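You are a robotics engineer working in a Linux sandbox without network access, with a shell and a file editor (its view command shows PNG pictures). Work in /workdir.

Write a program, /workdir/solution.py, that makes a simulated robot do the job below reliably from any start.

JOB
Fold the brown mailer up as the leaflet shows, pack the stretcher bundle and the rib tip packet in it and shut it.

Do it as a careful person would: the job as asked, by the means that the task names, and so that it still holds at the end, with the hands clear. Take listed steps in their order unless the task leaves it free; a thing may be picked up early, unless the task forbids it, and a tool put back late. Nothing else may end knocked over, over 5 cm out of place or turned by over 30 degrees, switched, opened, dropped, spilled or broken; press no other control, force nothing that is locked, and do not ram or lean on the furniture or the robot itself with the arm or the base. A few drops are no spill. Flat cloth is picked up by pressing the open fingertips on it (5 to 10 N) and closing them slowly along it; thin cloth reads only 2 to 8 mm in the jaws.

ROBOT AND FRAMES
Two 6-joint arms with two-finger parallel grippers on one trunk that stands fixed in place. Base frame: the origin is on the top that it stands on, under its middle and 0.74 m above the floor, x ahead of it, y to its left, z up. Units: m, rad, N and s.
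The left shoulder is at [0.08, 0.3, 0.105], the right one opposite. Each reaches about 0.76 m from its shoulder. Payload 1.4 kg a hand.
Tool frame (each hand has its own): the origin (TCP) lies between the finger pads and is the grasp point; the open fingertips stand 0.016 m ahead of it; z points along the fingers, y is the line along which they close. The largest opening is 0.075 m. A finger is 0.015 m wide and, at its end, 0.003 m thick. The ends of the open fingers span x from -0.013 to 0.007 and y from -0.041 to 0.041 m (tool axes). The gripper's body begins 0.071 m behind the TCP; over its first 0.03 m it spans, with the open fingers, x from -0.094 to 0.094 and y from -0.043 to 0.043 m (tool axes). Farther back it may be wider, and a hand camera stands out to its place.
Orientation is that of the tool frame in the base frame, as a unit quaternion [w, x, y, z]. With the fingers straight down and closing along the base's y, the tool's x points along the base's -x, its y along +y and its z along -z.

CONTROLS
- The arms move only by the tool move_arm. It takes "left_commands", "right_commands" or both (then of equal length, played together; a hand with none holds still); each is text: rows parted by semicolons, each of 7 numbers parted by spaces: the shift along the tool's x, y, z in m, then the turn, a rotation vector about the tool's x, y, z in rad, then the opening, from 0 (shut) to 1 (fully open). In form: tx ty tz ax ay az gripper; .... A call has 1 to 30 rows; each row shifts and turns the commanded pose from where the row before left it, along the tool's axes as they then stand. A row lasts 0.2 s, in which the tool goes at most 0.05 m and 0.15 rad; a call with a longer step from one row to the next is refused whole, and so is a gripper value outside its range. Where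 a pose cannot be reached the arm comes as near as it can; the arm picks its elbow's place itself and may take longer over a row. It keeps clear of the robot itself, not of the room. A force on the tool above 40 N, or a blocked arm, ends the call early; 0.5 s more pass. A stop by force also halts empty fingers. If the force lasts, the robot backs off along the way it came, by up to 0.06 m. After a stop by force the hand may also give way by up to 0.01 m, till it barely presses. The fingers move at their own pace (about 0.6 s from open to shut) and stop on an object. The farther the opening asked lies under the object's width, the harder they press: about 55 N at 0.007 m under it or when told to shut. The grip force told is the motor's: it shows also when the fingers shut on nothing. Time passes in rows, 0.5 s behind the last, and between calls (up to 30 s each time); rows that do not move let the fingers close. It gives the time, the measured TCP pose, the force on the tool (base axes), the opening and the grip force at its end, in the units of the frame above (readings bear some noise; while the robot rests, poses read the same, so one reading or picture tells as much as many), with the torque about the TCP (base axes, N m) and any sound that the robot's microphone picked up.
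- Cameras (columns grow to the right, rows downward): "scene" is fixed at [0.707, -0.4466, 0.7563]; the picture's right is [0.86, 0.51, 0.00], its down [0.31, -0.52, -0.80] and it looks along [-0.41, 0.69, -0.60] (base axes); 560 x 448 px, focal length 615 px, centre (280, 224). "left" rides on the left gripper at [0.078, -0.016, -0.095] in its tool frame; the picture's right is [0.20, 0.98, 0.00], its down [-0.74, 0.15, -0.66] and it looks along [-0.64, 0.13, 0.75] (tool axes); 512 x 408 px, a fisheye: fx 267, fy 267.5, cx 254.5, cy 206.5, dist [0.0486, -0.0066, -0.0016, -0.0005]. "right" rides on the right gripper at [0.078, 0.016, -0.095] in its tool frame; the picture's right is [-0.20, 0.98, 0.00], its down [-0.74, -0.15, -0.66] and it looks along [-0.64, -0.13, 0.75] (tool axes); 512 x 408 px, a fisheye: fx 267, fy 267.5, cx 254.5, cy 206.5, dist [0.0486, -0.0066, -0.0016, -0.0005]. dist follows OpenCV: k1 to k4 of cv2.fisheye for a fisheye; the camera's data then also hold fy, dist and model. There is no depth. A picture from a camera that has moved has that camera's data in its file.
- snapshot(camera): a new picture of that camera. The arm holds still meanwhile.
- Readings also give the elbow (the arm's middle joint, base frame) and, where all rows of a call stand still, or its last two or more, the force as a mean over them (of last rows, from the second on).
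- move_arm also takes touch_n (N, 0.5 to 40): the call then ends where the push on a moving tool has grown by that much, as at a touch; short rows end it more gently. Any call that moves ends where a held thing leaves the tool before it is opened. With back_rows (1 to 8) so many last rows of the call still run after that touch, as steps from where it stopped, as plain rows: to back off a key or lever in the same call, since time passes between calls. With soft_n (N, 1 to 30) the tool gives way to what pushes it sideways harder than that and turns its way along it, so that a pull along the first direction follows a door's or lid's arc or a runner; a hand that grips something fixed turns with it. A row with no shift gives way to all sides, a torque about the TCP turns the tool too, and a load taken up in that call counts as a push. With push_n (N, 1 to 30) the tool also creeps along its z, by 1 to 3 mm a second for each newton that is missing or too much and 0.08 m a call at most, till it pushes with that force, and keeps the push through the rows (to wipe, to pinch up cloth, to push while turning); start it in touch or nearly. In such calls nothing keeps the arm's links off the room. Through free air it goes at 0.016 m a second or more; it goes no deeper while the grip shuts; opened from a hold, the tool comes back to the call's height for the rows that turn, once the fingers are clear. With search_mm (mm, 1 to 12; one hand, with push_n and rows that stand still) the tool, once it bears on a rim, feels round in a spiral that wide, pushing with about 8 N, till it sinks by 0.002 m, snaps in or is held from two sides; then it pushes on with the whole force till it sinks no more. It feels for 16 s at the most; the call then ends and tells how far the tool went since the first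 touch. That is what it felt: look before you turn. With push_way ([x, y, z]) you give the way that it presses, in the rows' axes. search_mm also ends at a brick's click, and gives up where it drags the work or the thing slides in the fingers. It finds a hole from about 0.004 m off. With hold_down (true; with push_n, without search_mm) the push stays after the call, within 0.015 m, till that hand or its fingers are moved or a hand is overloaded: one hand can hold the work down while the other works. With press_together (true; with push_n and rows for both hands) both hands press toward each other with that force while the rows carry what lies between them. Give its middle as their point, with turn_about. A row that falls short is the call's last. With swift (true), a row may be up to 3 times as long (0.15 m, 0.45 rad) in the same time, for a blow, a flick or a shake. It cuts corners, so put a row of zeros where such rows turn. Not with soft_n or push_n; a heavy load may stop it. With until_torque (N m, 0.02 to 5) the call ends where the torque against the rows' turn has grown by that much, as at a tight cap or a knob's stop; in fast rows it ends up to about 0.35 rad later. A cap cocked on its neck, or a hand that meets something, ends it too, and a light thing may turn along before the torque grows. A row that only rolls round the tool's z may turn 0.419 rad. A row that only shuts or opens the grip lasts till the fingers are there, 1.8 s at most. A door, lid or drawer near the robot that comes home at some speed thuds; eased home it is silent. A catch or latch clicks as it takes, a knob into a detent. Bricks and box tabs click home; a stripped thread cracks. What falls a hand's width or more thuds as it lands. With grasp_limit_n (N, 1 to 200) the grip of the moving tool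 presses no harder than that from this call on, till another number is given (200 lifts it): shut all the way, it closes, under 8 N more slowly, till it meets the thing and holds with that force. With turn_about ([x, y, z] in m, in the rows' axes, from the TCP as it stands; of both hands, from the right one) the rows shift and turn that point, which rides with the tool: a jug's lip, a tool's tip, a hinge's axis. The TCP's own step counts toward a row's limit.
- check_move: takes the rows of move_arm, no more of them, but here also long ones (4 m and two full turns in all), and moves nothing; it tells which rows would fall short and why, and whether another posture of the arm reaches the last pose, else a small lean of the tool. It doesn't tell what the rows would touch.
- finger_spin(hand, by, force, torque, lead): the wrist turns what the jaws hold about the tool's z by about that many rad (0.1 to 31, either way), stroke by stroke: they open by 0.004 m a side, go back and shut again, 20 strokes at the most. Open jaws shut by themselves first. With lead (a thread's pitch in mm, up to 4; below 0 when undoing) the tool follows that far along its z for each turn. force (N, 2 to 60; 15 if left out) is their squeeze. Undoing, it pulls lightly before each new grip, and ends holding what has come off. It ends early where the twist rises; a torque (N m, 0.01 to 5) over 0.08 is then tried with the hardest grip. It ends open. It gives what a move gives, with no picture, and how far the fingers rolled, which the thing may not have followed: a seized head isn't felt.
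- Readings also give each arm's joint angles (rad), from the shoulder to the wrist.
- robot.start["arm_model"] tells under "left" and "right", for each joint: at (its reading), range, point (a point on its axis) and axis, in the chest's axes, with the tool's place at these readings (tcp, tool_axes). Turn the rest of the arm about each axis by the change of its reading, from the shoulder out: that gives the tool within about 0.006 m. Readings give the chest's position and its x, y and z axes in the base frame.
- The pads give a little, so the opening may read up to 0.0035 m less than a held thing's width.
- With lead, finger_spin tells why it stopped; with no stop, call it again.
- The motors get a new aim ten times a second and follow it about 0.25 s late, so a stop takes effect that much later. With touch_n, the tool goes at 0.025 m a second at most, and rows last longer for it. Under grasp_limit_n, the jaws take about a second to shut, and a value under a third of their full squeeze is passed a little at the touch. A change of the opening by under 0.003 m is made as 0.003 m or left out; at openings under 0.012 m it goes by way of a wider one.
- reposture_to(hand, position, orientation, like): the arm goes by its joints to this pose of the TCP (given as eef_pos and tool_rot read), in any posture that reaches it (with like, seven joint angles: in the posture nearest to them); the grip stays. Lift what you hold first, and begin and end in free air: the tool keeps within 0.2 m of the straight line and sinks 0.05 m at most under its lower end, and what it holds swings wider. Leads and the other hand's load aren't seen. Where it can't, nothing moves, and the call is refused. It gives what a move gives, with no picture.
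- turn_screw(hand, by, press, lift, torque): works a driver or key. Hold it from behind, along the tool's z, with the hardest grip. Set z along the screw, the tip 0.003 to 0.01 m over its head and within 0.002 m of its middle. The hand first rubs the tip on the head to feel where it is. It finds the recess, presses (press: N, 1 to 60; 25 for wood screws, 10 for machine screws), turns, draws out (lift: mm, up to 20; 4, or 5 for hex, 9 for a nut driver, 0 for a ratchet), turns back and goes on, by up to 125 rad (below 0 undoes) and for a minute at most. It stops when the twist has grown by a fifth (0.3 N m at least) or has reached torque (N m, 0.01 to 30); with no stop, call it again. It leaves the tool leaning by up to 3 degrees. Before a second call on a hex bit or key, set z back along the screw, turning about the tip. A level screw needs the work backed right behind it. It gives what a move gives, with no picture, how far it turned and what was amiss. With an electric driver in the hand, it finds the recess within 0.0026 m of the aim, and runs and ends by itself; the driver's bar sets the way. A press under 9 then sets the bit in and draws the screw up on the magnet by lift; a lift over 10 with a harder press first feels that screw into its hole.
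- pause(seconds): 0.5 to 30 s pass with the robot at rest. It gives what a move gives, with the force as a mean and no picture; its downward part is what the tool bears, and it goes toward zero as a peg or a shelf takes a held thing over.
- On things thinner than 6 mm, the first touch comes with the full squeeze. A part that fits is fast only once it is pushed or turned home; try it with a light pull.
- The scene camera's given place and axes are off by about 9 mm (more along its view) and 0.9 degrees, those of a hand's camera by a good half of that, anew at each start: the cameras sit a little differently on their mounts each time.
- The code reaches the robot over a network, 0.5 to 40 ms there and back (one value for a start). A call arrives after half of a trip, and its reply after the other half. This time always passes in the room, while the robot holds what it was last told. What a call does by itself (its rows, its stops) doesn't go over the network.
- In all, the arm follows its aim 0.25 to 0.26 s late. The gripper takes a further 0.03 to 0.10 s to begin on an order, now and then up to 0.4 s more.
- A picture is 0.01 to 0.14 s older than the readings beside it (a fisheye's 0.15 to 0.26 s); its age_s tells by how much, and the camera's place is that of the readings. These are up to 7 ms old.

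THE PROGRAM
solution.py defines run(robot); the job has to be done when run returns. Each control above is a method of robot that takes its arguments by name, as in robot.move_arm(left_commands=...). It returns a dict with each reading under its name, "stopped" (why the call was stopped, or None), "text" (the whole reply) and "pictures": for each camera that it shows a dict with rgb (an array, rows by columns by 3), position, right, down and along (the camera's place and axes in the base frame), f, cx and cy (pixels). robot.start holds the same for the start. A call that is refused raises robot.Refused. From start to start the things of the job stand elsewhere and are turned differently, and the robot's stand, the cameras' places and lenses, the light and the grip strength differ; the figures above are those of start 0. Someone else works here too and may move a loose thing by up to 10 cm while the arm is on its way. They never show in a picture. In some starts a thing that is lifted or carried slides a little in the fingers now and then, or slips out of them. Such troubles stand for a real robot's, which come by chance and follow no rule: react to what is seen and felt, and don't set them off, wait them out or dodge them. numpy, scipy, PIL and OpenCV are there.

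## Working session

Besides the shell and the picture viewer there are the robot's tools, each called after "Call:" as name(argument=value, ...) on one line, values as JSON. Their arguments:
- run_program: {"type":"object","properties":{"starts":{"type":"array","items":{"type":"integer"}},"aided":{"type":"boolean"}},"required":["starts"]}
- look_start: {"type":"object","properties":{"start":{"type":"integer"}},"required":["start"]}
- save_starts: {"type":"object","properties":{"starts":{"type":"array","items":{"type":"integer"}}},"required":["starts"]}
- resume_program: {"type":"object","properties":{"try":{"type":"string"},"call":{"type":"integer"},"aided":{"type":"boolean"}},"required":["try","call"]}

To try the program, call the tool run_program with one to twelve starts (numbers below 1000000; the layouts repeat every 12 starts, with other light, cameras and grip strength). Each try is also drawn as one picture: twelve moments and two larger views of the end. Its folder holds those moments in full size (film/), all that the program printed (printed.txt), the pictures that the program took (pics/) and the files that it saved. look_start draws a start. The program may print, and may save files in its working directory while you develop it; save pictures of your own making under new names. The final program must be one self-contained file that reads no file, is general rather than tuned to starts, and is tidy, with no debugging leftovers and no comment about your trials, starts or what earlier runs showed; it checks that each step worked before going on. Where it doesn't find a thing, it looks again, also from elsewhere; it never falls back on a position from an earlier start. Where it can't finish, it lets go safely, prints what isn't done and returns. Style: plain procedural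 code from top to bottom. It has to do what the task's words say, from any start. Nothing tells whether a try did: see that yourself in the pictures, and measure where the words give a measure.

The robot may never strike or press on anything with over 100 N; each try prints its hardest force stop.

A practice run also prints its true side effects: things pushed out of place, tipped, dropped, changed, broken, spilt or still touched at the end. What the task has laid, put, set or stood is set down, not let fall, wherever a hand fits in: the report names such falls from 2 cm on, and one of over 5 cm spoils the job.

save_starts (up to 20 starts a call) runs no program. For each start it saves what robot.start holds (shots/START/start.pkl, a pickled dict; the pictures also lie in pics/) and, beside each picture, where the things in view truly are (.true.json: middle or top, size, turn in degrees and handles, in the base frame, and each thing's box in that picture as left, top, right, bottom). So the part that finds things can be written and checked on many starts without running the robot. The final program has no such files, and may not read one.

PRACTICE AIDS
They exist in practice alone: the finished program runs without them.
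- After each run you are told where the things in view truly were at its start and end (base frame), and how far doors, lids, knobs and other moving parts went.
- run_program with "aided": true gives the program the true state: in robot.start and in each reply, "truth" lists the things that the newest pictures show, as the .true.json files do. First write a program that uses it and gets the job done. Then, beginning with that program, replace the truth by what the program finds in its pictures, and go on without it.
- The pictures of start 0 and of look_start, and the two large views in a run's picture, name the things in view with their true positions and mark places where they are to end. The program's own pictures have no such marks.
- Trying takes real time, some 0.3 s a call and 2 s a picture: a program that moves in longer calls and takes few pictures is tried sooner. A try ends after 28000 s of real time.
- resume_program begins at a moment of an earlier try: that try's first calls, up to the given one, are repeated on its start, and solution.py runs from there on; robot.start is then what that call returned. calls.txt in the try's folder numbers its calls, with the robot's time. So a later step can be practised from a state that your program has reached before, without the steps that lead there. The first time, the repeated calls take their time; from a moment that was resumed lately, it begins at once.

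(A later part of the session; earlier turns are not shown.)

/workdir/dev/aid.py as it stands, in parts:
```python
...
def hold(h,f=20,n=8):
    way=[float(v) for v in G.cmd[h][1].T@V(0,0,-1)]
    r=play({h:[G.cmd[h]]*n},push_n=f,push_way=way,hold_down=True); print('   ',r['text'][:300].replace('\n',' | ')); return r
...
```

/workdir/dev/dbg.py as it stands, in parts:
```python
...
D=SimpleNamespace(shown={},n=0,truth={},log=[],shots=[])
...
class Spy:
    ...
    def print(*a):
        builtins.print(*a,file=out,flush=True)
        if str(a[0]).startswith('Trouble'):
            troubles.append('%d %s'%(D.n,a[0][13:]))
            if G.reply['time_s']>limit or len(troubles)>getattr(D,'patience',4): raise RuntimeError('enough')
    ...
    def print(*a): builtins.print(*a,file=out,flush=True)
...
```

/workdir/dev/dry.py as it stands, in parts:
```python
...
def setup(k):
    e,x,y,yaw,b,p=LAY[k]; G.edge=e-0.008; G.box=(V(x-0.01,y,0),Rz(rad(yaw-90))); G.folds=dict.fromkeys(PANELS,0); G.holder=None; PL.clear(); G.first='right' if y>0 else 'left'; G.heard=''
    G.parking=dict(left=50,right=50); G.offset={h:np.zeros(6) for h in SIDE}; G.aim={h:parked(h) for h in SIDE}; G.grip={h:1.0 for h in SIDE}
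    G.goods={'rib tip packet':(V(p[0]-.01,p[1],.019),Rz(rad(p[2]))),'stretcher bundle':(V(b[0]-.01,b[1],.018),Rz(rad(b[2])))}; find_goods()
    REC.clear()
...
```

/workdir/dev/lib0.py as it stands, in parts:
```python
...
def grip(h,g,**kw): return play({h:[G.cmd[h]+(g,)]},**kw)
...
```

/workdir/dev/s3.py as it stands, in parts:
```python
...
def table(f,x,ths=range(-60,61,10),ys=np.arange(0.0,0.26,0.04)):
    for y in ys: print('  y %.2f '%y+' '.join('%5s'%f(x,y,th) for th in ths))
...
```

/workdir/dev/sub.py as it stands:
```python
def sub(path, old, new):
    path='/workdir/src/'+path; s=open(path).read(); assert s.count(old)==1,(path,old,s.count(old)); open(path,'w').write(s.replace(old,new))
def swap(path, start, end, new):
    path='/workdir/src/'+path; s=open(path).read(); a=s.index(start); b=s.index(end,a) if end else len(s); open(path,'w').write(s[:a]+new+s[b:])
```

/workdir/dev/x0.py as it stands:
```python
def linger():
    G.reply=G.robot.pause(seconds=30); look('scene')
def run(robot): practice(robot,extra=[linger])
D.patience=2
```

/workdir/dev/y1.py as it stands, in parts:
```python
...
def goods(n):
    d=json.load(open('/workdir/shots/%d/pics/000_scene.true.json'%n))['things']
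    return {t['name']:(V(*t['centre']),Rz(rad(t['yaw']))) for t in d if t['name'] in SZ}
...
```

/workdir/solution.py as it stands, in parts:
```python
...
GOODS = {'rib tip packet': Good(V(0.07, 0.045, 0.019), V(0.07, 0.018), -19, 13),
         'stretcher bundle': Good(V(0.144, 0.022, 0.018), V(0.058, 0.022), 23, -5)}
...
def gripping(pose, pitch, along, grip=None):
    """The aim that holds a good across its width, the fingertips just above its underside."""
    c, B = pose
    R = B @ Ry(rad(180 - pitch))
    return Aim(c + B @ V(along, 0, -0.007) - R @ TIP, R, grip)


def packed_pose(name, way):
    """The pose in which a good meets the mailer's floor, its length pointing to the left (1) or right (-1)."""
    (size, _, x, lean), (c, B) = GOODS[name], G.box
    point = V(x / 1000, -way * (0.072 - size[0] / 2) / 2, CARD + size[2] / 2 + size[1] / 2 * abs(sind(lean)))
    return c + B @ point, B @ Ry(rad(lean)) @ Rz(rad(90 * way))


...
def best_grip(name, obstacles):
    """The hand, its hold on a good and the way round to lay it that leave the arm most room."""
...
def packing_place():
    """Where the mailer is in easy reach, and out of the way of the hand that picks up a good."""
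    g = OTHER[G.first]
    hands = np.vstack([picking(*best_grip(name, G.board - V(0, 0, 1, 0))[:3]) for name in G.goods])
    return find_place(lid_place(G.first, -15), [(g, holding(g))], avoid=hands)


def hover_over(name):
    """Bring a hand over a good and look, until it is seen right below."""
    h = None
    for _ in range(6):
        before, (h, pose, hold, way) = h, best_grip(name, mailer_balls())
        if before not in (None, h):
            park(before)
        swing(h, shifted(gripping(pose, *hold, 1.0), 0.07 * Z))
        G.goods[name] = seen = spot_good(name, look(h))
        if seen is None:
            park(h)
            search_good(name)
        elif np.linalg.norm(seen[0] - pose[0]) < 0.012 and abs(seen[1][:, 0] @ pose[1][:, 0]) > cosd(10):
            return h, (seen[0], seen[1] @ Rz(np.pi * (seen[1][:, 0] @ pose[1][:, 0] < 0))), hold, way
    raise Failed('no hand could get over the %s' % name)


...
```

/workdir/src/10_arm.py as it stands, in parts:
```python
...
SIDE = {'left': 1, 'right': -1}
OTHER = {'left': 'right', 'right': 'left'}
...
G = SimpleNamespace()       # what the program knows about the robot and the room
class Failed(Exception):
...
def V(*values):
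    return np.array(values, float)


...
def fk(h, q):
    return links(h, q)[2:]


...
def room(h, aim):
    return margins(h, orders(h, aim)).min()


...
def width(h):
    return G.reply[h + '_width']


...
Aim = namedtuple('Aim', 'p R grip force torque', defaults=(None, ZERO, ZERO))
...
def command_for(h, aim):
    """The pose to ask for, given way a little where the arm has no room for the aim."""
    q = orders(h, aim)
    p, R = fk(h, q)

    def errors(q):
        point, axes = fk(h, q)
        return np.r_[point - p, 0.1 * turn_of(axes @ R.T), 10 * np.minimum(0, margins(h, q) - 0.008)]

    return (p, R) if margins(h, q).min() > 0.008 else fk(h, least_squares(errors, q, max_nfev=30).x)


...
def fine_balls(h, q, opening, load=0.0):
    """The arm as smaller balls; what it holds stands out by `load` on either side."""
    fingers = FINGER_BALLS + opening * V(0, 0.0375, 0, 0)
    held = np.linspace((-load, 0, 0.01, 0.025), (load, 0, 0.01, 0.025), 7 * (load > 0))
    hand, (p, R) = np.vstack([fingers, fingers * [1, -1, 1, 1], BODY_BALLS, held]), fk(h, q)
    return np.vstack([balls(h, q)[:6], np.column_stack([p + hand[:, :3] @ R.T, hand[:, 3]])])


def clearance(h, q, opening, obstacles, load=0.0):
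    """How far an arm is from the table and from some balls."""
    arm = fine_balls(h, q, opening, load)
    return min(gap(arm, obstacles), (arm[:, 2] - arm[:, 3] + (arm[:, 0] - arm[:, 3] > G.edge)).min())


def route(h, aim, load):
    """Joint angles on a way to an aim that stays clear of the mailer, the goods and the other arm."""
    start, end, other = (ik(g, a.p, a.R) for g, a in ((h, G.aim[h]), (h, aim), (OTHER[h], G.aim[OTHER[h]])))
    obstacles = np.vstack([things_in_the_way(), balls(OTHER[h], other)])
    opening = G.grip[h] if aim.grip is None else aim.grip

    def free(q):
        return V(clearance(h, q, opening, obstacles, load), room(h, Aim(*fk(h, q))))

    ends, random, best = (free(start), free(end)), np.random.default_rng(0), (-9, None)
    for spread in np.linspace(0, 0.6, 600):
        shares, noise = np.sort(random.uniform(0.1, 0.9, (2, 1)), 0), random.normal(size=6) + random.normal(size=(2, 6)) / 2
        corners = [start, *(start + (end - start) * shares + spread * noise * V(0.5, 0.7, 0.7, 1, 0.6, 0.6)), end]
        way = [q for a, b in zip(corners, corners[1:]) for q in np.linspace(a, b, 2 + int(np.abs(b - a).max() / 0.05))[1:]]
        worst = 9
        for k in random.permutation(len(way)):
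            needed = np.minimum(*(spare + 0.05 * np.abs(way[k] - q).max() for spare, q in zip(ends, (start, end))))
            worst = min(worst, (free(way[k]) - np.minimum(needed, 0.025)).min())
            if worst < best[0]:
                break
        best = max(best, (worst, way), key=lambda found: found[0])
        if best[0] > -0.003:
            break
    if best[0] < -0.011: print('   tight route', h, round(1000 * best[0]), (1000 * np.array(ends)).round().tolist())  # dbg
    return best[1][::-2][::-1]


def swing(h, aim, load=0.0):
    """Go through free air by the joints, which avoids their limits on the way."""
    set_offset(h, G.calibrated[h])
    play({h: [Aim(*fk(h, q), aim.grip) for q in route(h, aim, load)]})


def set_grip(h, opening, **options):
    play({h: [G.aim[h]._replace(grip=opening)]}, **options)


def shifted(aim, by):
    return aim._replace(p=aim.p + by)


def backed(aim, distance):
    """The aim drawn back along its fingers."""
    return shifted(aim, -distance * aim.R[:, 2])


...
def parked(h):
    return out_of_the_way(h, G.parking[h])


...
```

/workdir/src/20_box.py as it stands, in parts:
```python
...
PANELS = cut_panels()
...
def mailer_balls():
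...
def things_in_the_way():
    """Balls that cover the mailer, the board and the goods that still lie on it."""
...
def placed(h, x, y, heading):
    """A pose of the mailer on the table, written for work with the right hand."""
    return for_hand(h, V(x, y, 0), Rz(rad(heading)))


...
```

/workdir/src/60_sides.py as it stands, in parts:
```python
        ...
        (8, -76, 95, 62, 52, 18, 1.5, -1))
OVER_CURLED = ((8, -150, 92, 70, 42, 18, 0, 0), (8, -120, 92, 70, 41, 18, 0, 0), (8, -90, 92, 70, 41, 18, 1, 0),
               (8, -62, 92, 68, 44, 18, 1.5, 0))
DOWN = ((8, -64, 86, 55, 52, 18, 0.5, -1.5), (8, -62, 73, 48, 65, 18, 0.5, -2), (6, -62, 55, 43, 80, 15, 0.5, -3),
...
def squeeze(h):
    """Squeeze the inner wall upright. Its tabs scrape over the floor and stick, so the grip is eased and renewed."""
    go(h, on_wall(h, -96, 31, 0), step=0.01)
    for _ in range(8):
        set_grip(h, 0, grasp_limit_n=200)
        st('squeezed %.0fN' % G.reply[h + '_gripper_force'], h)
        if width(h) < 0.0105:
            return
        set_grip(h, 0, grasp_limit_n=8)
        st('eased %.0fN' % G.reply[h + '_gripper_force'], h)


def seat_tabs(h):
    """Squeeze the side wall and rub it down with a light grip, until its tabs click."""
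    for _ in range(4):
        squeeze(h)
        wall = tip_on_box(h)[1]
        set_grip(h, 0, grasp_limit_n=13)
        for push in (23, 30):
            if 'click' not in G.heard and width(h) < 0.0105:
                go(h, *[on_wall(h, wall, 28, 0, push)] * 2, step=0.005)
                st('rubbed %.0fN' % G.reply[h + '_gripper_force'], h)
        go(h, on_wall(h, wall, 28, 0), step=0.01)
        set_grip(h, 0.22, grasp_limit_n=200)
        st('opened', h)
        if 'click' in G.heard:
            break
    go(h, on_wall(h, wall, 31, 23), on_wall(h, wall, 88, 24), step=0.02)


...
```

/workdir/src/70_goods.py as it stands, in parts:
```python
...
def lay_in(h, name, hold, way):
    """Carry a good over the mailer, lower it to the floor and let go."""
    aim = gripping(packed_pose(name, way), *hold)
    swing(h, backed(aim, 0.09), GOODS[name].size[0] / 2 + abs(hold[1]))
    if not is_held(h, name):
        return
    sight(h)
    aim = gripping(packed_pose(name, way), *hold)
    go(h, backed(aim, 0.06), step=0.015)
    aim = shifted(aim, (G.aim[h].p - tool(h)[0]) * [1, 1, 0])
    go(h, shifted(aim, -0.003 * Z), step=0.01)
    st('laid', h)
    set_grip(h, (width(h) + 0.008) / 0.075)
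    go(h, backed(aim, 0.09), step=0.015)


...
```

```bash
cd /workdir/dev; python3 - <<'E'
from sub import *
f='10_arm.py'
sub(f,'''    """Joint angles on a way to an aim that stays clear of the mailer, the goods and the other arm."""''','''    """Joint angles on a way to an aim that stays clear of the mailer, the goods and the other arm.

    A load is carried above the table."""''')
sub(f,'''        return V(clearance(h, q, opening, obstacles, load), room(h, Aim(*fk(h, q))))
''','''        p, R = fk(h, q)
        return V(clearance(h, q, opening, obstacles, load), room(h, Aim(p, R)), G.edge - 0.025 - p[0] if load else 1)
''')
f='60_sides.py'
sub(f,"    for _ in range(8):\n        set_grip(h, 0, grasp_limit_n=200)","    for _ in range(6):\n        set_grip(h, 0, grasp_limit_n=200)")
sub(f,"        if width(h) < 0.0105:\n","        if width(h) < 0.011:\n")
sub(f,"and width(h) < 0.0105:","and width(h) < 0.012:")
sub(f,"(8, -90, 92, 70, 41, 18, 1, 0),\n               (8, -62, 92, 68, 44, 18, 1.5, 0))","(8, -88, 92, 70, 41, 18, 1.5, 0),\n               (8, -57, 92, 68, 44, 18, 2.5, 0))")
E
cat > c7.py <<'E'
from dry import *
import N,time
for k in range(12):
    setup(k); G.folds={n:0 if 'wing' in n or n in('lid','tuck','bottom') else 90 for n in PANELS}
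    G.box=placed(OTHER[G.first],0.26,0.03,15); s=''
    for name in list(GOODS):
        D.tag='the '+name; G.box=packing_place(); h,pose,hold,way=best_grip(name,mailer_balls())
        a,b=shifted(gripping(pose,*hold,0.3),0.085*Z),backed(gripping(packed_pose(name,way),*hold),0.09)
        G.aim={g:parked(g) for g in SIDE}; G.aim[h]=a; G.grip[h]=0; load=GOODS[name].size[0]/2+abs(hold[1]); t=time.time()
        N.print=lambda *a:None; way=route(h,b,load); P=np.array([fk(h,q)[0] for q in way]); obs=things_in_the_way()
        s+=' | %s over %d (end %d) zmax %d room %d clear %d n%d %.1fs'%(h[0],1000*(G.edge-P[:,0].max()),1000*(G.edge-b.p[0]),1000*P[:,2].max(),1000*min(room(h,Aim(*fk(h,q))) for q in way),1000*min(clearance(h,q,0,obs,load) for q in way[:-1]),len(way),time.time()-t)
        del G.goods[name]
    print(k,s)
E
python3 c7.py
```

```text
0  | l over 64 (end 111) zmax 181 room 35 clear 21 n20 0.6s | l over 47 (end 107) zmax 117 room 51 clear -4 n28 0.3s
1  | r over 51 (end 51) zmax 155 room 40 clear 14 n10 0.2s | l over 52 (end 52) zmax 120 room 12 clear -10 n17 1.3s
2  | l over 41 (end 65) zmax 140 room 10 clear 9 n20 1.9s | l over 50 (end 57) zmax 165 room 4 clear -10 n25 2.4s
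3  | l over 53 (end 61) zmax 107 room 18 clear -6 n26 2.0s | l over 47 (end 57) zmax 154 room 31 clear 4 n23 1.2s
4  | l over 45 (end 65) zmax 112 room 3 clear 5 n20 1.2s | l over 37 (end 57) zmax 108 room 7 clear -10 n27 1.3s
5  | l over 26 (end 39) zmax 111 room -1 clear -6 n28 1.2s | l over 35 (end 35) zmax 108 room -15 clear -26 n30 1.6s
6  | l over 32 (end 68) zmax 135 room 10 clear 6 n27 1.7s | l over 38 (end 60) zmax 178 room 33 clear -1 n24 2.0s
7  | l over 41 (end 64) zmax 144 room 32 clear 0 n19 1.6s | l over 39 (end 60) zmax 229 room 51 clear 11 n24 1.8s
8  | l over 50 (end 111) zmax 190 room 36 clear 5 n18 0.7s | l over 52 (end 107) zmax 130 room 30 clear -1 n26 0.4s
9  | l over 46 (end 111) zmax 249 room 47 clear 9 n20 1.0s | l over 56 (end 107) zmax 123 room 2 clear -3 n19 0.3s
10  | l over 48 (end 76) zmax 141 room 60 clear 22 n9 0.2s | l over 47 (end 52) zmax 539 room 30 clear 8 n30 1.6s
11  | l over 42 (end 65) zmax 138 room 15 clear 8 n18 1.0s | l over 40 (end 57) zmax 147 room 1 clear 0 n25 1.4s
```

```bash
cd /workdir/dev; python3 - <<'E'
from sub import *
f='10_arm.py'
swap(f,"    ends, random, best = (free(start)","def swing",'''    def through(corners):
        corners = [start, *corners, end]
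        return [q for a, b in zip(corners, corners[1:]) for q in np.linspace(a, b, 2 + int(np.abs(b - a).max() / 0.05))[1:]]

    # Two corners are drawn by chance, at first ever farther from the straight way and then around the best ones.
    ends, random, best = (free(start), free(end)), np.random.default_rng(0), (-9, None)
    for spread in (*np.linspace(0, 0.5, 300), *np.linspace(0.15, 0.02, 400)):
        noise = spread * (random.normal(size=6) + random.normal(size=(2, 6)) / 2) * V(0.5, 0.7, 0.7, 1, 0.6, 0.6)
        shares = np.sort(random.uniform(0.1, 0.9, (2, 1)), 0)
        corners = noise + (start + (end - start) * shares if searching else best[1])
        way, worst = through(corners), 9
        for k in random.permutation(len(way)):
            needed = np.minimum(*(spare + 0.05 * np.abs(way[k] - q).max() for spare, q in zip(ends, (start, end))))
            worst = min(worst, (free(way[k]) - np.minimum(needed, 0.025)).min())
            if worst < best[0]:
                break
        best = max(best, (worst, corners), key=lambda found: found[0])
        if best[0] > -0.003:
            break
    if best[0] < -0.011: print('   tight route', h, round(1000 * best[0]), (1000 * np.array(ends)).round().tolist())  # dbg
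    return through(best[1])[::-2][::-1]


''')
sub(f,"    for spread in (*np.linspace(0, 0.5, 300), *np.linspace(0.15, 0.02, 400)):\n","    for number, spread in enumerate((*np.linspace(0, 0.5, 300), *np.linspace(0.15, 0.02, 400))):\n")
sub(f,"if searching else","if number < 300 else")
sub(f,"(-load, 0, 0.01, 0.025), (load, 0, 0.01, 0.025)","(-load, 0, 0.01, 0.02), (load, 0, 0.01, 0.02)")
sub('70_goods.py',"    swing(h, backed(aim, 0.09), GOODS","    swing(h, backed(aim, 0.1), GOODS")
E
sed -i 's/hold),0.09)/hold),0.1)/' c7.py; python3 c7.py
```

```text
0  | l over 50 (end 108) zmax 140 room 36 clear 13 n19 0.4s | l over 47 (end 108) zmax 118 room 51 clear 9 n28 0.3s
1  | r over 47 (end 48) zmax 149 room 33 clear 17 n10 0.3s | l over 54 (end 54) zmax 252 room 16 clear 12 n17 1.5s
2  | l over 44 (end 62) zmax 137 room 4 clear 19 n20 1.9s | l over 43 (end 58) zmax 146 room 43 clear 5 n24 3.2s
3  | l over 47 (end 58) zmax 120 room 36 clear 13 n28 4.1s | l over 44 (end 58) zmax 147 room 31 clear 9 n23 4.1s
4  | l over 44 (end 62) zmax 128 room 2 clear 19 n20 2.2s | l over 41 (end 58) zmax 121 room 16 clear 5 n25 4.2s
5  | l over 32 (end 36) zmax 127 room 15 clear 7 n26 3.9s | l over 29 (end 36) zmax 124 room 18 clear 3 n27 4.3s
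6  | l over 38 (end 65) zmax 152 room 4 clear 14 n27 3.0s | l over 45 (end 61) zmax 216 room 26 clear 8 n23 2.2s
7  | l over 42 (end 61) zmax 116 room 19 clear 8 n22 1.8s | l over 45 (end 61) zmax 118 room 30 clear 9 n24 2.9s
8  | l over 60 (end 108) zmax 139 room 36 clear 17 n18 0.8s | l over 48 (end 108) zmax 118 room 51 clear 9 n27 0.7s
9  | l over 59 (end 108) zmax 140 room 28 clear 15 n22 1.2s | l over 51 (end 108) zmax 118 room 0 clear 9 n19 0.3s
10  | l over 65 (end 74) zmax 133 room 50 clear 24 n9 0.1s | l over 50 (end 53) zmax 133 room 20 clear 11 n21 3.0s
11  | l over 46 (end 62) zmax 209 room 4 clear 22 n22 3.5s | l over 45 (end 58) zmax 210 room 21 clear 5 n23 3.7s
```

```bash
cd /workdir; cp -r src dev/src_087; dev/mk dev/x0.py
```

```text
(no output)
```

Call:
run_program(starts=[168,169,170,171,172,173,174,175,176,177,178,179], aided=true)

```text
start 168: the program ran to its end; ended at 843 s after 347 calls; force stops 0; side effects: none; picture: runs/087_start168/film.png
truly, at the start (base frame, m): brown mailer middle [0.257, 0.204, 0.002], turned 52.0 degrees; stretcher bundle middle [0.125, 0.55, 0.018], turned -177.0 degrees; brown mailer inside top [0.254, 0.206, 0.003], turned 52.0 degrees; rib tip packet middle [0.268, 0.552, 0.019], turned 94.0 degrees; brown mailer right front ear middle [0.398, 0.248, 0.002], turned to -0.0 degrees (shut 90.0, open 0.0); brown mailer right wall top middle [0.36, 0.336, 0.002], turned to 0.0 degrees (shut 90.0, open 0.0); brown mailer right outer wall middle [0.338, 0.308, 0.002], turned to -0.0 degrees (shut 90.0, open 0.0); brown mailer right inner wall middle [0.381, 0.363, 0.002], turned to 0.0 degrees (shut 90.0, open 0.0); brown mailer right back ear middle [0.265, 0.351, 0.002],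 turned to 0.0 degrees (shut 90.0, open 0.0); brown mailer front wall middle [0.324, 0.151, 0.002], turned to 0.0 degrees (shut 90.0, open 0.0); brown mailer back wall middle [0.189, 0.256, 0.002], turned to -0.0 degrees (shut 90.0, open 0.0); brown mailer right lid wing middle [0.193, 0.397, 0.002], turned to 0.0 degrees (shut 90.0, open 0.0); brown mailer lid middle [0.123, 0.308, 0.002], turned to -0.0 degrees (shut 90.0, open 0.0); brown mailer left front ear middle [0.249, 0.056, 0.002], turned to -0.0 degrees (shut 90.0, open 0.0); brown mailer left outer wall middle [0.175, 0.099, 0.002], turned to -0.0 degrees (shut 90.0, open 0.0); brown mailer left back ear middle [0.116, 0.16, 0.002], turned to 0.0 degrees (shut 90.0, open 0.0)
truly, at the end (base frame, m): brown mailer middle [0.266, 0.026, 0.002], turned 87.0 degrees; stretcher bundle middle [0.289, 0.034, 0.012], turned -91.0 degrees; rib tip packet middle [0.242, 0.049, 0.013], turned -92.0 degrees; goods board middle [0.17, 0.551, 0.005], turned 91.0 degrees; brown mailer right wall top middle [0.27, 0.124, 0.065], turned to 81.1 degrees (shut 90.0, open 0.0); brown mailer right outer wall middle [0.27, 0.127, 0.033], turned to 89.6 degrees (shut 90.0, open 0.0); brown mailer right inner wall middle [0.27, 0.12, 0.035], turned to 98.1 degrees (shut 90.0, open 0.0); brown mailer right lid wing middle [0.269, 0.116, 0.039], turned to 89.1 degrees (shut 90.0, open 0.0)
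truly, parts that move: brown mailer right front ear turns from 90 (shut) to 0 (open) degrees: -0 at the start, -27.1 to 172 on the way, 89.5 at the end; brown mailer right wall top turns from 90 (shut) to 0 (open) degrees: 0 at the start, 0 to 99.4 on the way, 81.1 at the end; brown mailer right outer wall turns from 90 (shut) to 0 (open) degrees: -0 at the start, -0.6 to 90.4 on the way, 89.6 at the end; brown mailer right inner wall turns from 90 (shut) to 0 (open) degrees: 0 at the start, 0 to 104.7 on the way, 98.1 at the end; brown mailer right back ear turns from 90 (shut) to 0 (open) degrees: 0 at the start, -4.3 to 172 on the way, 89.5 at the end; brown mailer front wall turns from 90 (shut) to 0 (open) degrees: 0 at the start, -2.6 to 147.7 on the way, 89.2 at the end; brown mailer back wall turns from 90 (shut) to 0 (open) degrees: -0 at the start, -0.3 to 144.1 on the way, 91.2 at the end; brown mailer right lid wing turns from 90 (shut) to 0 (open) degrees: 0 at the start, -2 to 172 on the way, 89.1 at the end
all done 347 ['329 the lid: the lid did not come down.']

start 169: the program ran to its end; ended at 854 s after 375 calls; force stops 0; side effects: none; picture: runs/087_start169/film.png
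truly, at the start (base frame, m): brown mailer middle [0.209, -0.174, 0.002], turned 92.0 degrees; stretcher bundle middle [0.059, 0.146, 0.018], turned -179.0 degrees; brown mailer inside top [0.205, -0.174, 0.003], turned 92.0 degrees; rib tip packet middle [0.202, 0.144, 0.019], turned 92.0 degrees; brown mailer left front ear middle [0.298, -0.292, 0.002], turned to -0.0 degrees (shut 90.0, open 0.0); brown mailer front wall middle [0.294, -0.171, 0.002], turned to -0.0 degrees (shut 90.0, open 0.0); brown mailer left outer wall middle [0.214, -0.306, 0.002], turned to -0.0 degrees (shut 90.0, open 0.0); brown mailer left wall top middle [0.215, -0.341, 0.002], turned to 0.0 degrees (shut 90.0, open 0.0); brown mailer left inner wall middle [0.216, -0.375, 0.002], turned to 0.0 degrees (shut 90.0, open 0.0); brown mailer left back ear middle [0.129, -0.298, 0.002], turned to 0.0 degrees (shut 90.0, open 0.0); brown mailer right front ear middle [0.289, -0.05, 0.002], turned to -0.0 degrees (shut 90.0, open 0.0); brown mailer back wall middle [0.124, -0.177, 0.002], turned to -0.0 degrees (shut 90.0, open 0.0); brown mailer right outer wall middle [0.205, -0.041, 0.002], turned to -0.0 degrees (shut 90.0, open 0.0); goods board middle [0.104, 0.146, 0.005], turned 89.0 degrees; brown mailer right inner wall middle [0.202, 0.028, 0.002], turned to 0.0 degrees (shut 90.0, open 0.0); brown mailer right wall top middle [0.203, -0.006, 0.002], turned to 0.0 degrees (shut 90.0, open 0.0)
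truly, at the end (base frame, m): brown mailer middle [0.256, -0.085, 0.002], turned 125.0 degrees; stretcher bundle middle [0.058, 0.155, 0.018], turned -173.0 degrees; brown mailer inside top [0.253, -0.088, 0.003], turned 125.0 degrees; rib tip packet middle [0.169, 0.15, 0.019], turned 92.0 degrees; brown mailer left lid wing middle [0.275, -0.21, 0.117], turned to -1.0 degrees (shut 90.0, open 0.0); brown mailer left back ear middle [0.287, -0.183, 0.032], turned to 89.5 degrees (shut 90.0, open 0.0); brown mailer left wall top middle [0.312, -0.165, 0.065], turned to 81.6 degrees (shut 90.0, open 0.0); brown mailer left outer wall middle [0.314, -0.168, 0.033], turned to 89.6 degrees (shut 90.0, open 0.0); brown mailer left inner wall middle [0.31, -0.162, 0.035], turned to 97.7 degrees (shut 90.0, open 0.0); brown mailer lid middle [0.211, -0.117, 0.117], turned to -0.4 degrees (shut 90.0, open 0.0); brown mailer tuck flap middle [0.209, -0.118, 0.197], turned to -1.0 degrees (shut 90.0, open 0.0); goods board middle [0.103, 0.146, 0.005], turned 89.0 degrees; brown mailer back wall middle [0.212, -0.117, 0.033], turned to 89.4 degrees (shut 90.0, open 0.0)
truly, parts that move: brown mailer left front ear turns from 90 (shut) to 0 (open) degrees: -0 at the start, -27.8 to 172 on the way, 89.5 at the end; brown mailer front wall turns from 90 (shut) to 0 (open) degrees: -0 at the start, -2.8 to 148.2 on the way, 90 at the end; brown mailer left outer wall turns from 90 (shut) to 0 (open) degrees: -0 at the start, -0.9 to 90.4 on the way, 89.6 at the end; brown mailer left wall top turns from 90 (shut) to 0 (open) degrees: 0 at the start, 0 to 99.5 on the way, 81.6 at the end; brown mailer left inner wall turns from 90 (shut) to 0 (open) degrees: 0 at the start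, 0 to 107.2 on the way, 97.7 at the end; brown mailer left back ear turns from 90 (shut) to 0 (open) degrees: 0 at the start, -2.7 to 172 on the way, 89.5 at the end; brown mailer right front ear turns from 90 (shut) to 0 (open) degrees: -0 at the start, -27.8 to 172 on the way, 89.5 at the end; brown mailer back wall turns from 90 (shut) to 0 (open) degrees: -0 at the start, -0.3 to 142.1 on the way, 89.4 at the end
FAILED in the rib tip packet: RuntimeError('enough') 375 ['107 the back wall: the right hand has no hold of the card.', '311 the rib tip packet: the rib tip packet could not be laid in the mailer.', '375 the rib tip packet: the rib tip packet could not be laid in the mailer.']

start 170: the program ran to its end; ended at 838 s after 352 calls; force stops 0; side effects: none; picture: runs/087_start170/film.png
truly, at the start (base frame, m): brown mailer middle [0.21, 0.158, 0.002], turned 59.0 degrees; stretcher bundle middle [0.123, 0.602, 0.018], turned 104.0 degrees; brown mailer inside top [0.206, 0.161, 0.003], turned 59.0 degrees; rib tip packet middle [0.154, 0.462, 0.019], turned 15.0 degrees; brown mailer right inner wall middle [0.314, 0.331, 0.002], turned to 0.0 degrees (shut 90.0, open 0.0); brown mailer right front ear middle [0.344, 0.219, 0.002], turned to -0.0 degrees (shut 90.0, open 0.0); brown mailer right wall top middle [0.296, 0.302, 0.002], turned to 0.0 degrees (shut 90.0, open 0.0); brown mailer right outer wall middle [0.278, 0.272, 0.002], turned to -0.0 degrees (shut 90.0, open 0.0); brown mailer right back ear middle [0.2, 0.306, 0.002], turned to 0.0 degrees (shut 90.0, open 0.0); brown mailer front wall middle [0.283, 0.114, 0.002], turned to 0.0 degrees (shut 90.0, open 0.0); brown mailer back wall middle [0.136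, 0.203, 0.002], turned to -0.0 degrees (shut 90.0, open 0.0); brown mailer right lid wing middle [0.123, 0.343, 0.002], turned to 0.0 degrees (shut 90.0, open 0.0); brown mailer left front ear middle [0.219, 0.011, 0.002], turned to -0.0 degrees (shut 90.0, open 0.0); brown mailer lid middle [0.065, 0.246, 0.002], turned to -0.0 degrees (shut 90.0, open 0.0); brown mailer left outer wall middle [0.141, 0.045, 0.002], turned to -0.0 degrees (shut 90.0, open 0.0); goods board middle [0.133, 0.558, 0.005], turned 12.0 degrees
truly, at the end (base frame, m): brown mailer middle [0.29, 0.018, 0.002], turned 92.0 degrees; stretcher bundle middle [0.309, 0.028, 0.012], turned -88.0 degrees; rib tip packet middle [0.262, 0.033, 0.013], turned -90.0 degrees; goods board middle [0.133, 0.558, 0.005], turned 12.0 degrees; brown mailer right wall top middle [0.288, 0.116, 0.065], turned to 83.8 degrees (shut 90.0, open 0.0); brown mailer right outer wall middle [0.288, 0.119, 0.033], turned to 89.6 degrees (shut 90.0, open 0.0); brown mailer right inner wall middle [0.288, 0.112, 0.034], turned to 95.5 degrees (shut 90.0, open 0.0); brown mailer right lid wing middle [0.287, 0.108, 0.039], turned to 89.9 degrees (shut 90.0, open 0.0)
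truly, parts that move: brown mailer right inner wall turns from 90 (shut) to 0 (open) degrees: 0 at the start, 0 to 106.3 on the way, 95.5 at the end; brown mailer right front ear turns from 90 (shut) to 0 (open) degrees: -0 at the start, -26.9 to 172 on the way, 89.5 at the end; brown mailer right wall top turns from 90 (shut) to 0 (open) degrees: 0 at the start, 0 to 99.4 on the way, 83.8 at the end; brown mailer right outer wall turns from 90 (shut) to 0 (open) degrees: -0 at the start, -0.8 to 90.4 on the way, 89.6 at the end; brown mailer right back ear turns from 90 (shut) to 0 (open) degrees: 0 at the start, -3.5 to 172 on the way, 89.5 at the end; brown mailer front wall turns from 90 (shut) to 0 (open) degrees: 0 at the start, -2.8 to 147.6 on the way, 89.2 at the end; brown mailer back wall turns from 90 (shut) to 0 (open) degrees: -0 at the start, -0.1 to 144 on the way, 91.2 at the end; brown mailer right lid wing turns from 90 (shut) to 0 (open) degrees: 0 at the start, 0 to 172 on the way, 89.9 at the end
all done 352 []

start 171: the program ran to its end; ended at 952 s after 412 calls; force stops 0; side effects: none; picture: runs/087_start171/film.png
truly, at the start (base frame, m): brown mailer middle [0.202, 0.228, 0.002], turned 82.0 degrees; stretcher bundle middle [0.144, 0.534, 0.018], turned -124.0 degrees; brown mailer inside top [0.198, 0.228, 0.003], turned 82.0 degrees; rib tip packet middle [0.228, 0.649, 0.019], turned 147.0 degrees; brown mailer right front ear middle [0.302, 0.337, 0.002], turned to -0.0 degrees (shut 90.0, open 0.0); brown mailer front wall middle [0.286, 0.216, 0.002], turned to 0.0 degrees (shut 90.0, open 0.0); brown mailer right outer wall middle [0.22, 0.359, 0.002], turned to -0.0 degrees (shut 90.0, open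 0.0); brown mailer right wall top middle [0.225, 0.394, 0.002], turned to 0.0 degrees (shut 90.0, open 0.0); brown mailer right inner wall middle [0.229, 0.428, 0.002], turned to 0.0 degrees (shut 90.0, open 0.0); brown mailer left front ear middle [0.269, 0.096, 0.002], turned to -0.0 degrees (shut 90.0, open 0.0); brown mailer right back ear middle [0.135, 0.36, 0.002], turned to 0.0 degrees (shut 90.0, open 0.0); brown mailer back wall middle [0.117, 0.24, 0.002], turned to -0.0 degrees (shut 90.0, open 0.0); brown mailer left outer wall middle [0.184, 0.097, 0.002], turned to -0.0 degrees (shut 90.0, open 0.0); brown mailer left wall top middle [0.179, 0.062, 0.002], turned to 0.0 degrees (shut 90.0, open 0.0); brown mailer left back ear middle [0.102, 0.119, 0.002], turned to 0.0 degrees (shut 90.0, open 0.0); brown mailer left inner wall middle [0.174, 0.028, 0.002], turned to 0.0 degrees (shut 90.0, open 0.0)
truly, at the end (base frame, m): brown mailer middle [0.281, 0.027, 0.002], turned 89.0 degrees; stretcher bundle middle [0.302, 0.025, 0.012], turned 87.0 degrees; rib tip packet middle [0.258, 0.05, 0.013], turned -93.0 degrees; goods board middle [0.17, 0.57, 0.005], turned 144.0 degrees; brown mailer right wall top middle [0.283, 0.124, 0.065], turned to 81.2 degrees (shut 90.0, open 0.0); brown mailer right outer wall middle [0.283, 0.128, 0.033], turned to 89.6 degrees (shut 90.0, open 0.0); brown mailer right inner wall middle [0.283, 0.12, 0.035], turned to 98.1 degrees (shut 90.0, open 0.0); brown mailer right lid wing middle [0.282, 0.116, 0.039], turned to 89.4 degrees (shut 90.0, open 0.0)
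truly, parts that move: brown mailer right front ear turns from 90 (shut) to 0 (open) degrees: -0 at the start, -27.8 to 172 on the way, 89.5 at the end; brown mailer front wall turns from 90 (shut) to 0 (open) degrees: 0 at the start, -3 to 148.3 on the way, 89.2 at the end; brown mailer right outer wall turns from 90 (shut) to 0 (open) degrees: -0 at the start, -0.8 to 90.4 on the way, 89.6 at the end; brown mailer right wall top turns from 90 (shut) to 0 (open) degrees: 0 at the start, 0 to 99.4 on the way, 81.2 at the end; brown mailer right inner wall turns from 90 (shut) to 0 (open) degrees: 0 at the start, 0 to 105.5 on the way, 98.1 at the end; brown mailer left front ear turns from 90 (shut) to 0 (open) degrees: -0 at the start, -27.8 to 172 on the way, 89.5 at the end; brown mailer right back ear turns from 90 (shut) to 0 (open) degrees: 0 at the start, -3.6 to 172 on the way, 89.5 at the end; brown mailer back wall turns from 90 (shut) to 0 (open) degrees: -0 at the start, -0.2 to 144 on the way, 91.2 at the end
all done 412 []

start 172: the program ran to its end; ended at 871 s after 363 calls; force stops 0; side effects: none; picture: runs/087_start172/film.png
truly, at the start (base frame, m): brown mailer middle [0.231, 0.214, 0.002], turned 75.0 degrees; stretcher bundle middle [0.092, 0.596, 0.018], turned 126.0 degrees; brown mailer inside top [0.227, 0.215, 0.003], turned 75.0 degrees; rib tip packet middle [0.172, 0.478, 0.019], turned 37.0 degrees; brown mailer right front ear middle [0.344, 0.31, 0.002], turned to -0.0 degrees (shut 90.0, open 0.0); brown mailer front wall middle [0.314, 0.192, 0.002], turned to 0.0 degrees (shut 90.0, open 0.0); brown mailer right outer wall middle [0.265, 0.342, 0.002], turned to -0.0 degrees (shut 90.0, open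 0.0); brown mailer right wall top middle [0.274, 0.376, 0.002], turned to 0.0 degrees (shut 90.0, open 0.0); brown mailer right inner wall middle [0.283, 0.409, 0.002], turned to 0.0 degrees (shut 90.0, open 0.0); brown mailer right back ear middle [0.181, 0.353, 0.002], turned to 0.0 degrees (shut 90.0, open 0.0); brown mailer left front ear middle [0.281, 0.075, 0.002], turned to -0.0 degrees (shut 90.0, open 0.0); brown mailer back wall middle [0.148, 0.236, 0.002], turned to -0.0 degrees (shut 90.0, open 0.0); brown mailer left outer wall middle [0.197, 0.086, 0.002], turned to -0.0 degrees (shut 90.0, open 0.0); brown mailer right lid wing middle [0.096, 0.366, 0.002], turned to 0.0 degrees (shut 90.0, open 0.0); brown mailer left wall top middle [0.188, 0.052, 0.002], turned to 0.0 degrees (shut 90.0, open 0.0); brown mailer left back ear middle [0.119, 0.118, 0.002], turned to 0.0 degrees (shut 90.0, open 0.0)
truly, at the end (base frame, m): brown mailer middle [0.294, 0.04, 0.002], turned 88.0 degrees; stretcher bundle middle [0.314, 0.037, 0.012], turned -93.0 degrees; rib tip packet middle [0.269, 0.051, 0.013], turned -92.0 degrees; goods board middle [0.117, 0.559, 0.005], turned 34.0 degrees; brown mailer right wall top middle [0.297, 0.138, 0.065], turned to 81.3 degrees (shut 90.0, open 0.0); brown mailer right outer wall middle [0.297, 0.141, 0.033], turned to 89.6 degrees (shut 90.0, open 0.0); brown mailer right inner wall middle [0.297, 0.134, 0.035], turned to 98.0 degrees (shut 90.0, open 0.0); brown mailer right lid wing middle [0.296, 0.13, 0.041], turned to 89.0 degrees (shut 90.0, open 0.0)
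truly, parts that move: brown mailer right front ear turns from 90 (shut) to 0 (open) degrees: -0 at the start, -27.5 to 172 on the way, 89.5 at the end; brown mailer front wall turns from 90 (shut) to 0 (open) degrees: 0 at the start, -3.1 to 147.8 on the way, 89.1 at the end; brown mailer right outer wall turns from 90 (shut) to 0 (open) degrees: -0 at the start, -0.5 to 90.4 on the way, 89.6 at the end; brown mailer right wall top turns from 90 (shut) to 0 (open) degrees: 0 at the start, 0 to 99.5 on the way, 81.3 at the end; brown mailer right inner wall turns from 90 (shut) to 0 (open) degrees: 0 at the start, 0 to 101.1 on the way, 98 at the end; brown mailer right back ear turns from 90 (shut) to 0 (open) degrees: 0 at the start, -4.2 to 172 on the way, 89.5 at the end; brown mailer left front ear turns from 90 (shut) to 0 (open) degrees: -0 at the start, -27.5 to 172 on the way, 89.5 at the end; brown mailer back wall turns from 90 (shut) to 0 (open) degrees: -0 at the start, -0.3 to 143.8 on the way, 91.2 at the end
all done 363 []

start 173: the program ran to its end; ended at 891 s after 377 calls; force stops 0; side effects: none; picture: runs/087_start173/film.png
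truly, at the start (base frame, m): brown mailer middle [0.166, 0.118, 0.002], turned 87.0 degrees; stretcher bundle middle [0.071, 0.634, 0.018], turned 77.0 degrees; brown mailer inside top [0.162, 0.118, 0.003], turned 87.0 degrees; rib tip packet middle [0.034, 0.496, 0.019], turned -12.0 degrees; brown mailer right front ear middle [0.258, 0.234, 0.002], turned to -0.0 degrees (shut 90.0, open 0.0); brown mailer right inner wall middle [0.178, 0.319, 0.002], turned to 0.0 degrees (shut 90.0, open 0.0); brown mailer right wall top middle [0.176, 0.285, 0.002], turned to 0.0 degrees (shut 90.0, open 0.0); brown mailer right outer wall middle [0.174, 0.25, 0.002], turned to -0.0 degrees (shut 90.0, open 0.0); brown mailer front wall middle [0.251, 0.113, 0.002], turned to 0.0 degrees (shut 90.0, open 0.0); brown mailer right back ear middle [0.09, 0.244, 0.002], turned to 0.0 degrees (shut 90.0, open 0.0); brown mailer left inner wall middle [0.154, -0.084, 0.002], turned to 0.0 degrees (shut 90.0, open 0.0); brown mailer left front ear middle [0.243, -0.008, 0.002], turned to -0.0 degrees (shut 90.0, open 0.0); brown mailer left wall top middle [0.156, -0.049, 0.002], turned to 0.0 degrees (shut 90.0, open 0.0); brown mailer back wall middle [0.081, 0.123, 0.002], turned to -0.0 degrees (shut 90.0, open 0.0); brown mailer left outer wall middle [0.158, -0.015, 0.002], turned to -0.0 degrees (shut 90.0, open 0.0); brown mailer right lid wing middle [0.004, 0.24, 0.002], turned to 0.0 degrees (shut 90.0, open 0.0)
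truly, at the end (base frame, m): brown mailer middle [0.261, 0.027, 0.002], turned 88.0 degrees; stretcher bundle middle [0.284, 0.019, 0.012], turned -92.0 degrees; rib tip packet middle [0.239, 0.043, 0.013], turned 87.0 degrees; goods board middle [0.059, 0.59, 0.005], turned -15.0 degrees; brown mailer right wall top middle [0.264, 0.125, 0.065], turned to 83.9 degrees (shut 90.0, open 0.0); brown mailer right outer wall middle [0.264, 0.128, 0.033], turned to 89.6 degrees (shut 90.0, open 0.0); brown mailer right inner wall middle [0.264, 0.121, 0.034], turned to 95.4 degrees (shut 90.0, open 0.0); brown mailer right lid wing middle [0.263, 0.117, 0.039], turned to 89.1 degrees (shut 90.0, open 0.0)
truly, parts that move: brown mailer right front ear turns from 90 (shut) to 0 (open) degrees: -0 at the start, -29.3 to 172 on the way, 89.5 at the end; brown mailer right inner wall turns from 90 (shut) to 0 (open) degrees: 0 at the start, 0 to 109.6 on the way, 95.4 at the end; brown mailer right wall top turns from 90 (shut) to 0 (open) degrees: 0 at the start, 0 to 99.4 on the way, 83.9 at the end; brown mailer right outer wall turns from 90 (shut) to 0 (open) degrees: -0 at the start, -0.7 to 90.4 on the way, 89.6 at the end; brown mailer front wall turns from 90 (shut) to 0 (open) degrees: 0 at the start, -2 to 148.8 on the way, 89.2 at the end; brown mailer right back ear turns from 90 (shut) to 0 (open) degrees: 0 at the start, -11.8 to 172 on the way, 89.5 at the end; brown mailer left inner wall turns from 90 (shut) to 0 (open) degrees: 0 at the start, 0 to 108.9 on the way, 97.5 at the end; brown mailer left front ear turns from 90 (shut) to 0 (open) degrees: -0 at the start, -29.3 to 172 on the way, 89.5 at the end
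all done 377 []

start 174: the program ran to its end; ended at 863 s after 356 calls; force stops 0; side effects: none; picture: runs/087_start174/film.png
truly, at the start (base frame, m): brown mailer middle [0.213, 0.127, 0.002], turned 96.0 degrees; stretcher bundle middle [0.155, 0.599, 0.018], turned 43.0 degrees; brown mailer inside top [0.209, 0.126, 0.003], turned 96.0 degrees; rib tip packet middle [0.048, 0.504, 0.019], turned -46.0 degrees; brown mailer right front ear middle [0.284, 0.257, 0.002], turned to -0.0 degrees (shut 90.0, open 0.0); brown mailer front wall middle [0.298, 0.136, 0.002], turned to 0.0 degrees (shut 90.0, open 0.0); brown mailer right outer wall middle [0.199, 0.258, 0.002], turned to -0.0 degrees (shut 90.0, open 0.0); brown mailer right wall top middle [0.195, 0.293, 0.002], turned to 0.0 degrees (shut 90.0, open 0.0); brown mailer right inner wall middle [0.191, 0.327, 0.002], turned to 0.0 degrees (shut 90.0, open 0.0); brown mailer left inner wall middle [0.235, -0.074, 0.002], turned to 0.0 degrees (shut 90.0, open 0.0); brown mailer right back ear middle [0.116, 0.238, 0.002], turned to 0.0 degrees (shut 90.0, open 0.0); brown mailer left front ear middle [0.31, 0.015, 0.002], turned to -0.0 degrees (shut 90.0, open 0.0); brown mailer left wall top middle [0.232, -0.04, 0.002], turned to 0.0 degrees (shut 90.0, open 0.0); brown mailer back wall middle [0.128, 0.117, 0.002], turned to -0.0 degrees (shut 90.0, open 0.0); brown mailer left outer wall middle [0.228, -0.005, 0.002], turned to -0.0 degrees (shut 90.0, open 0.0); brown mailer right lid wing middle [0.032, 0.22, 0.002], turned to 0.0 degrees (shut 90.0, open 0.0)
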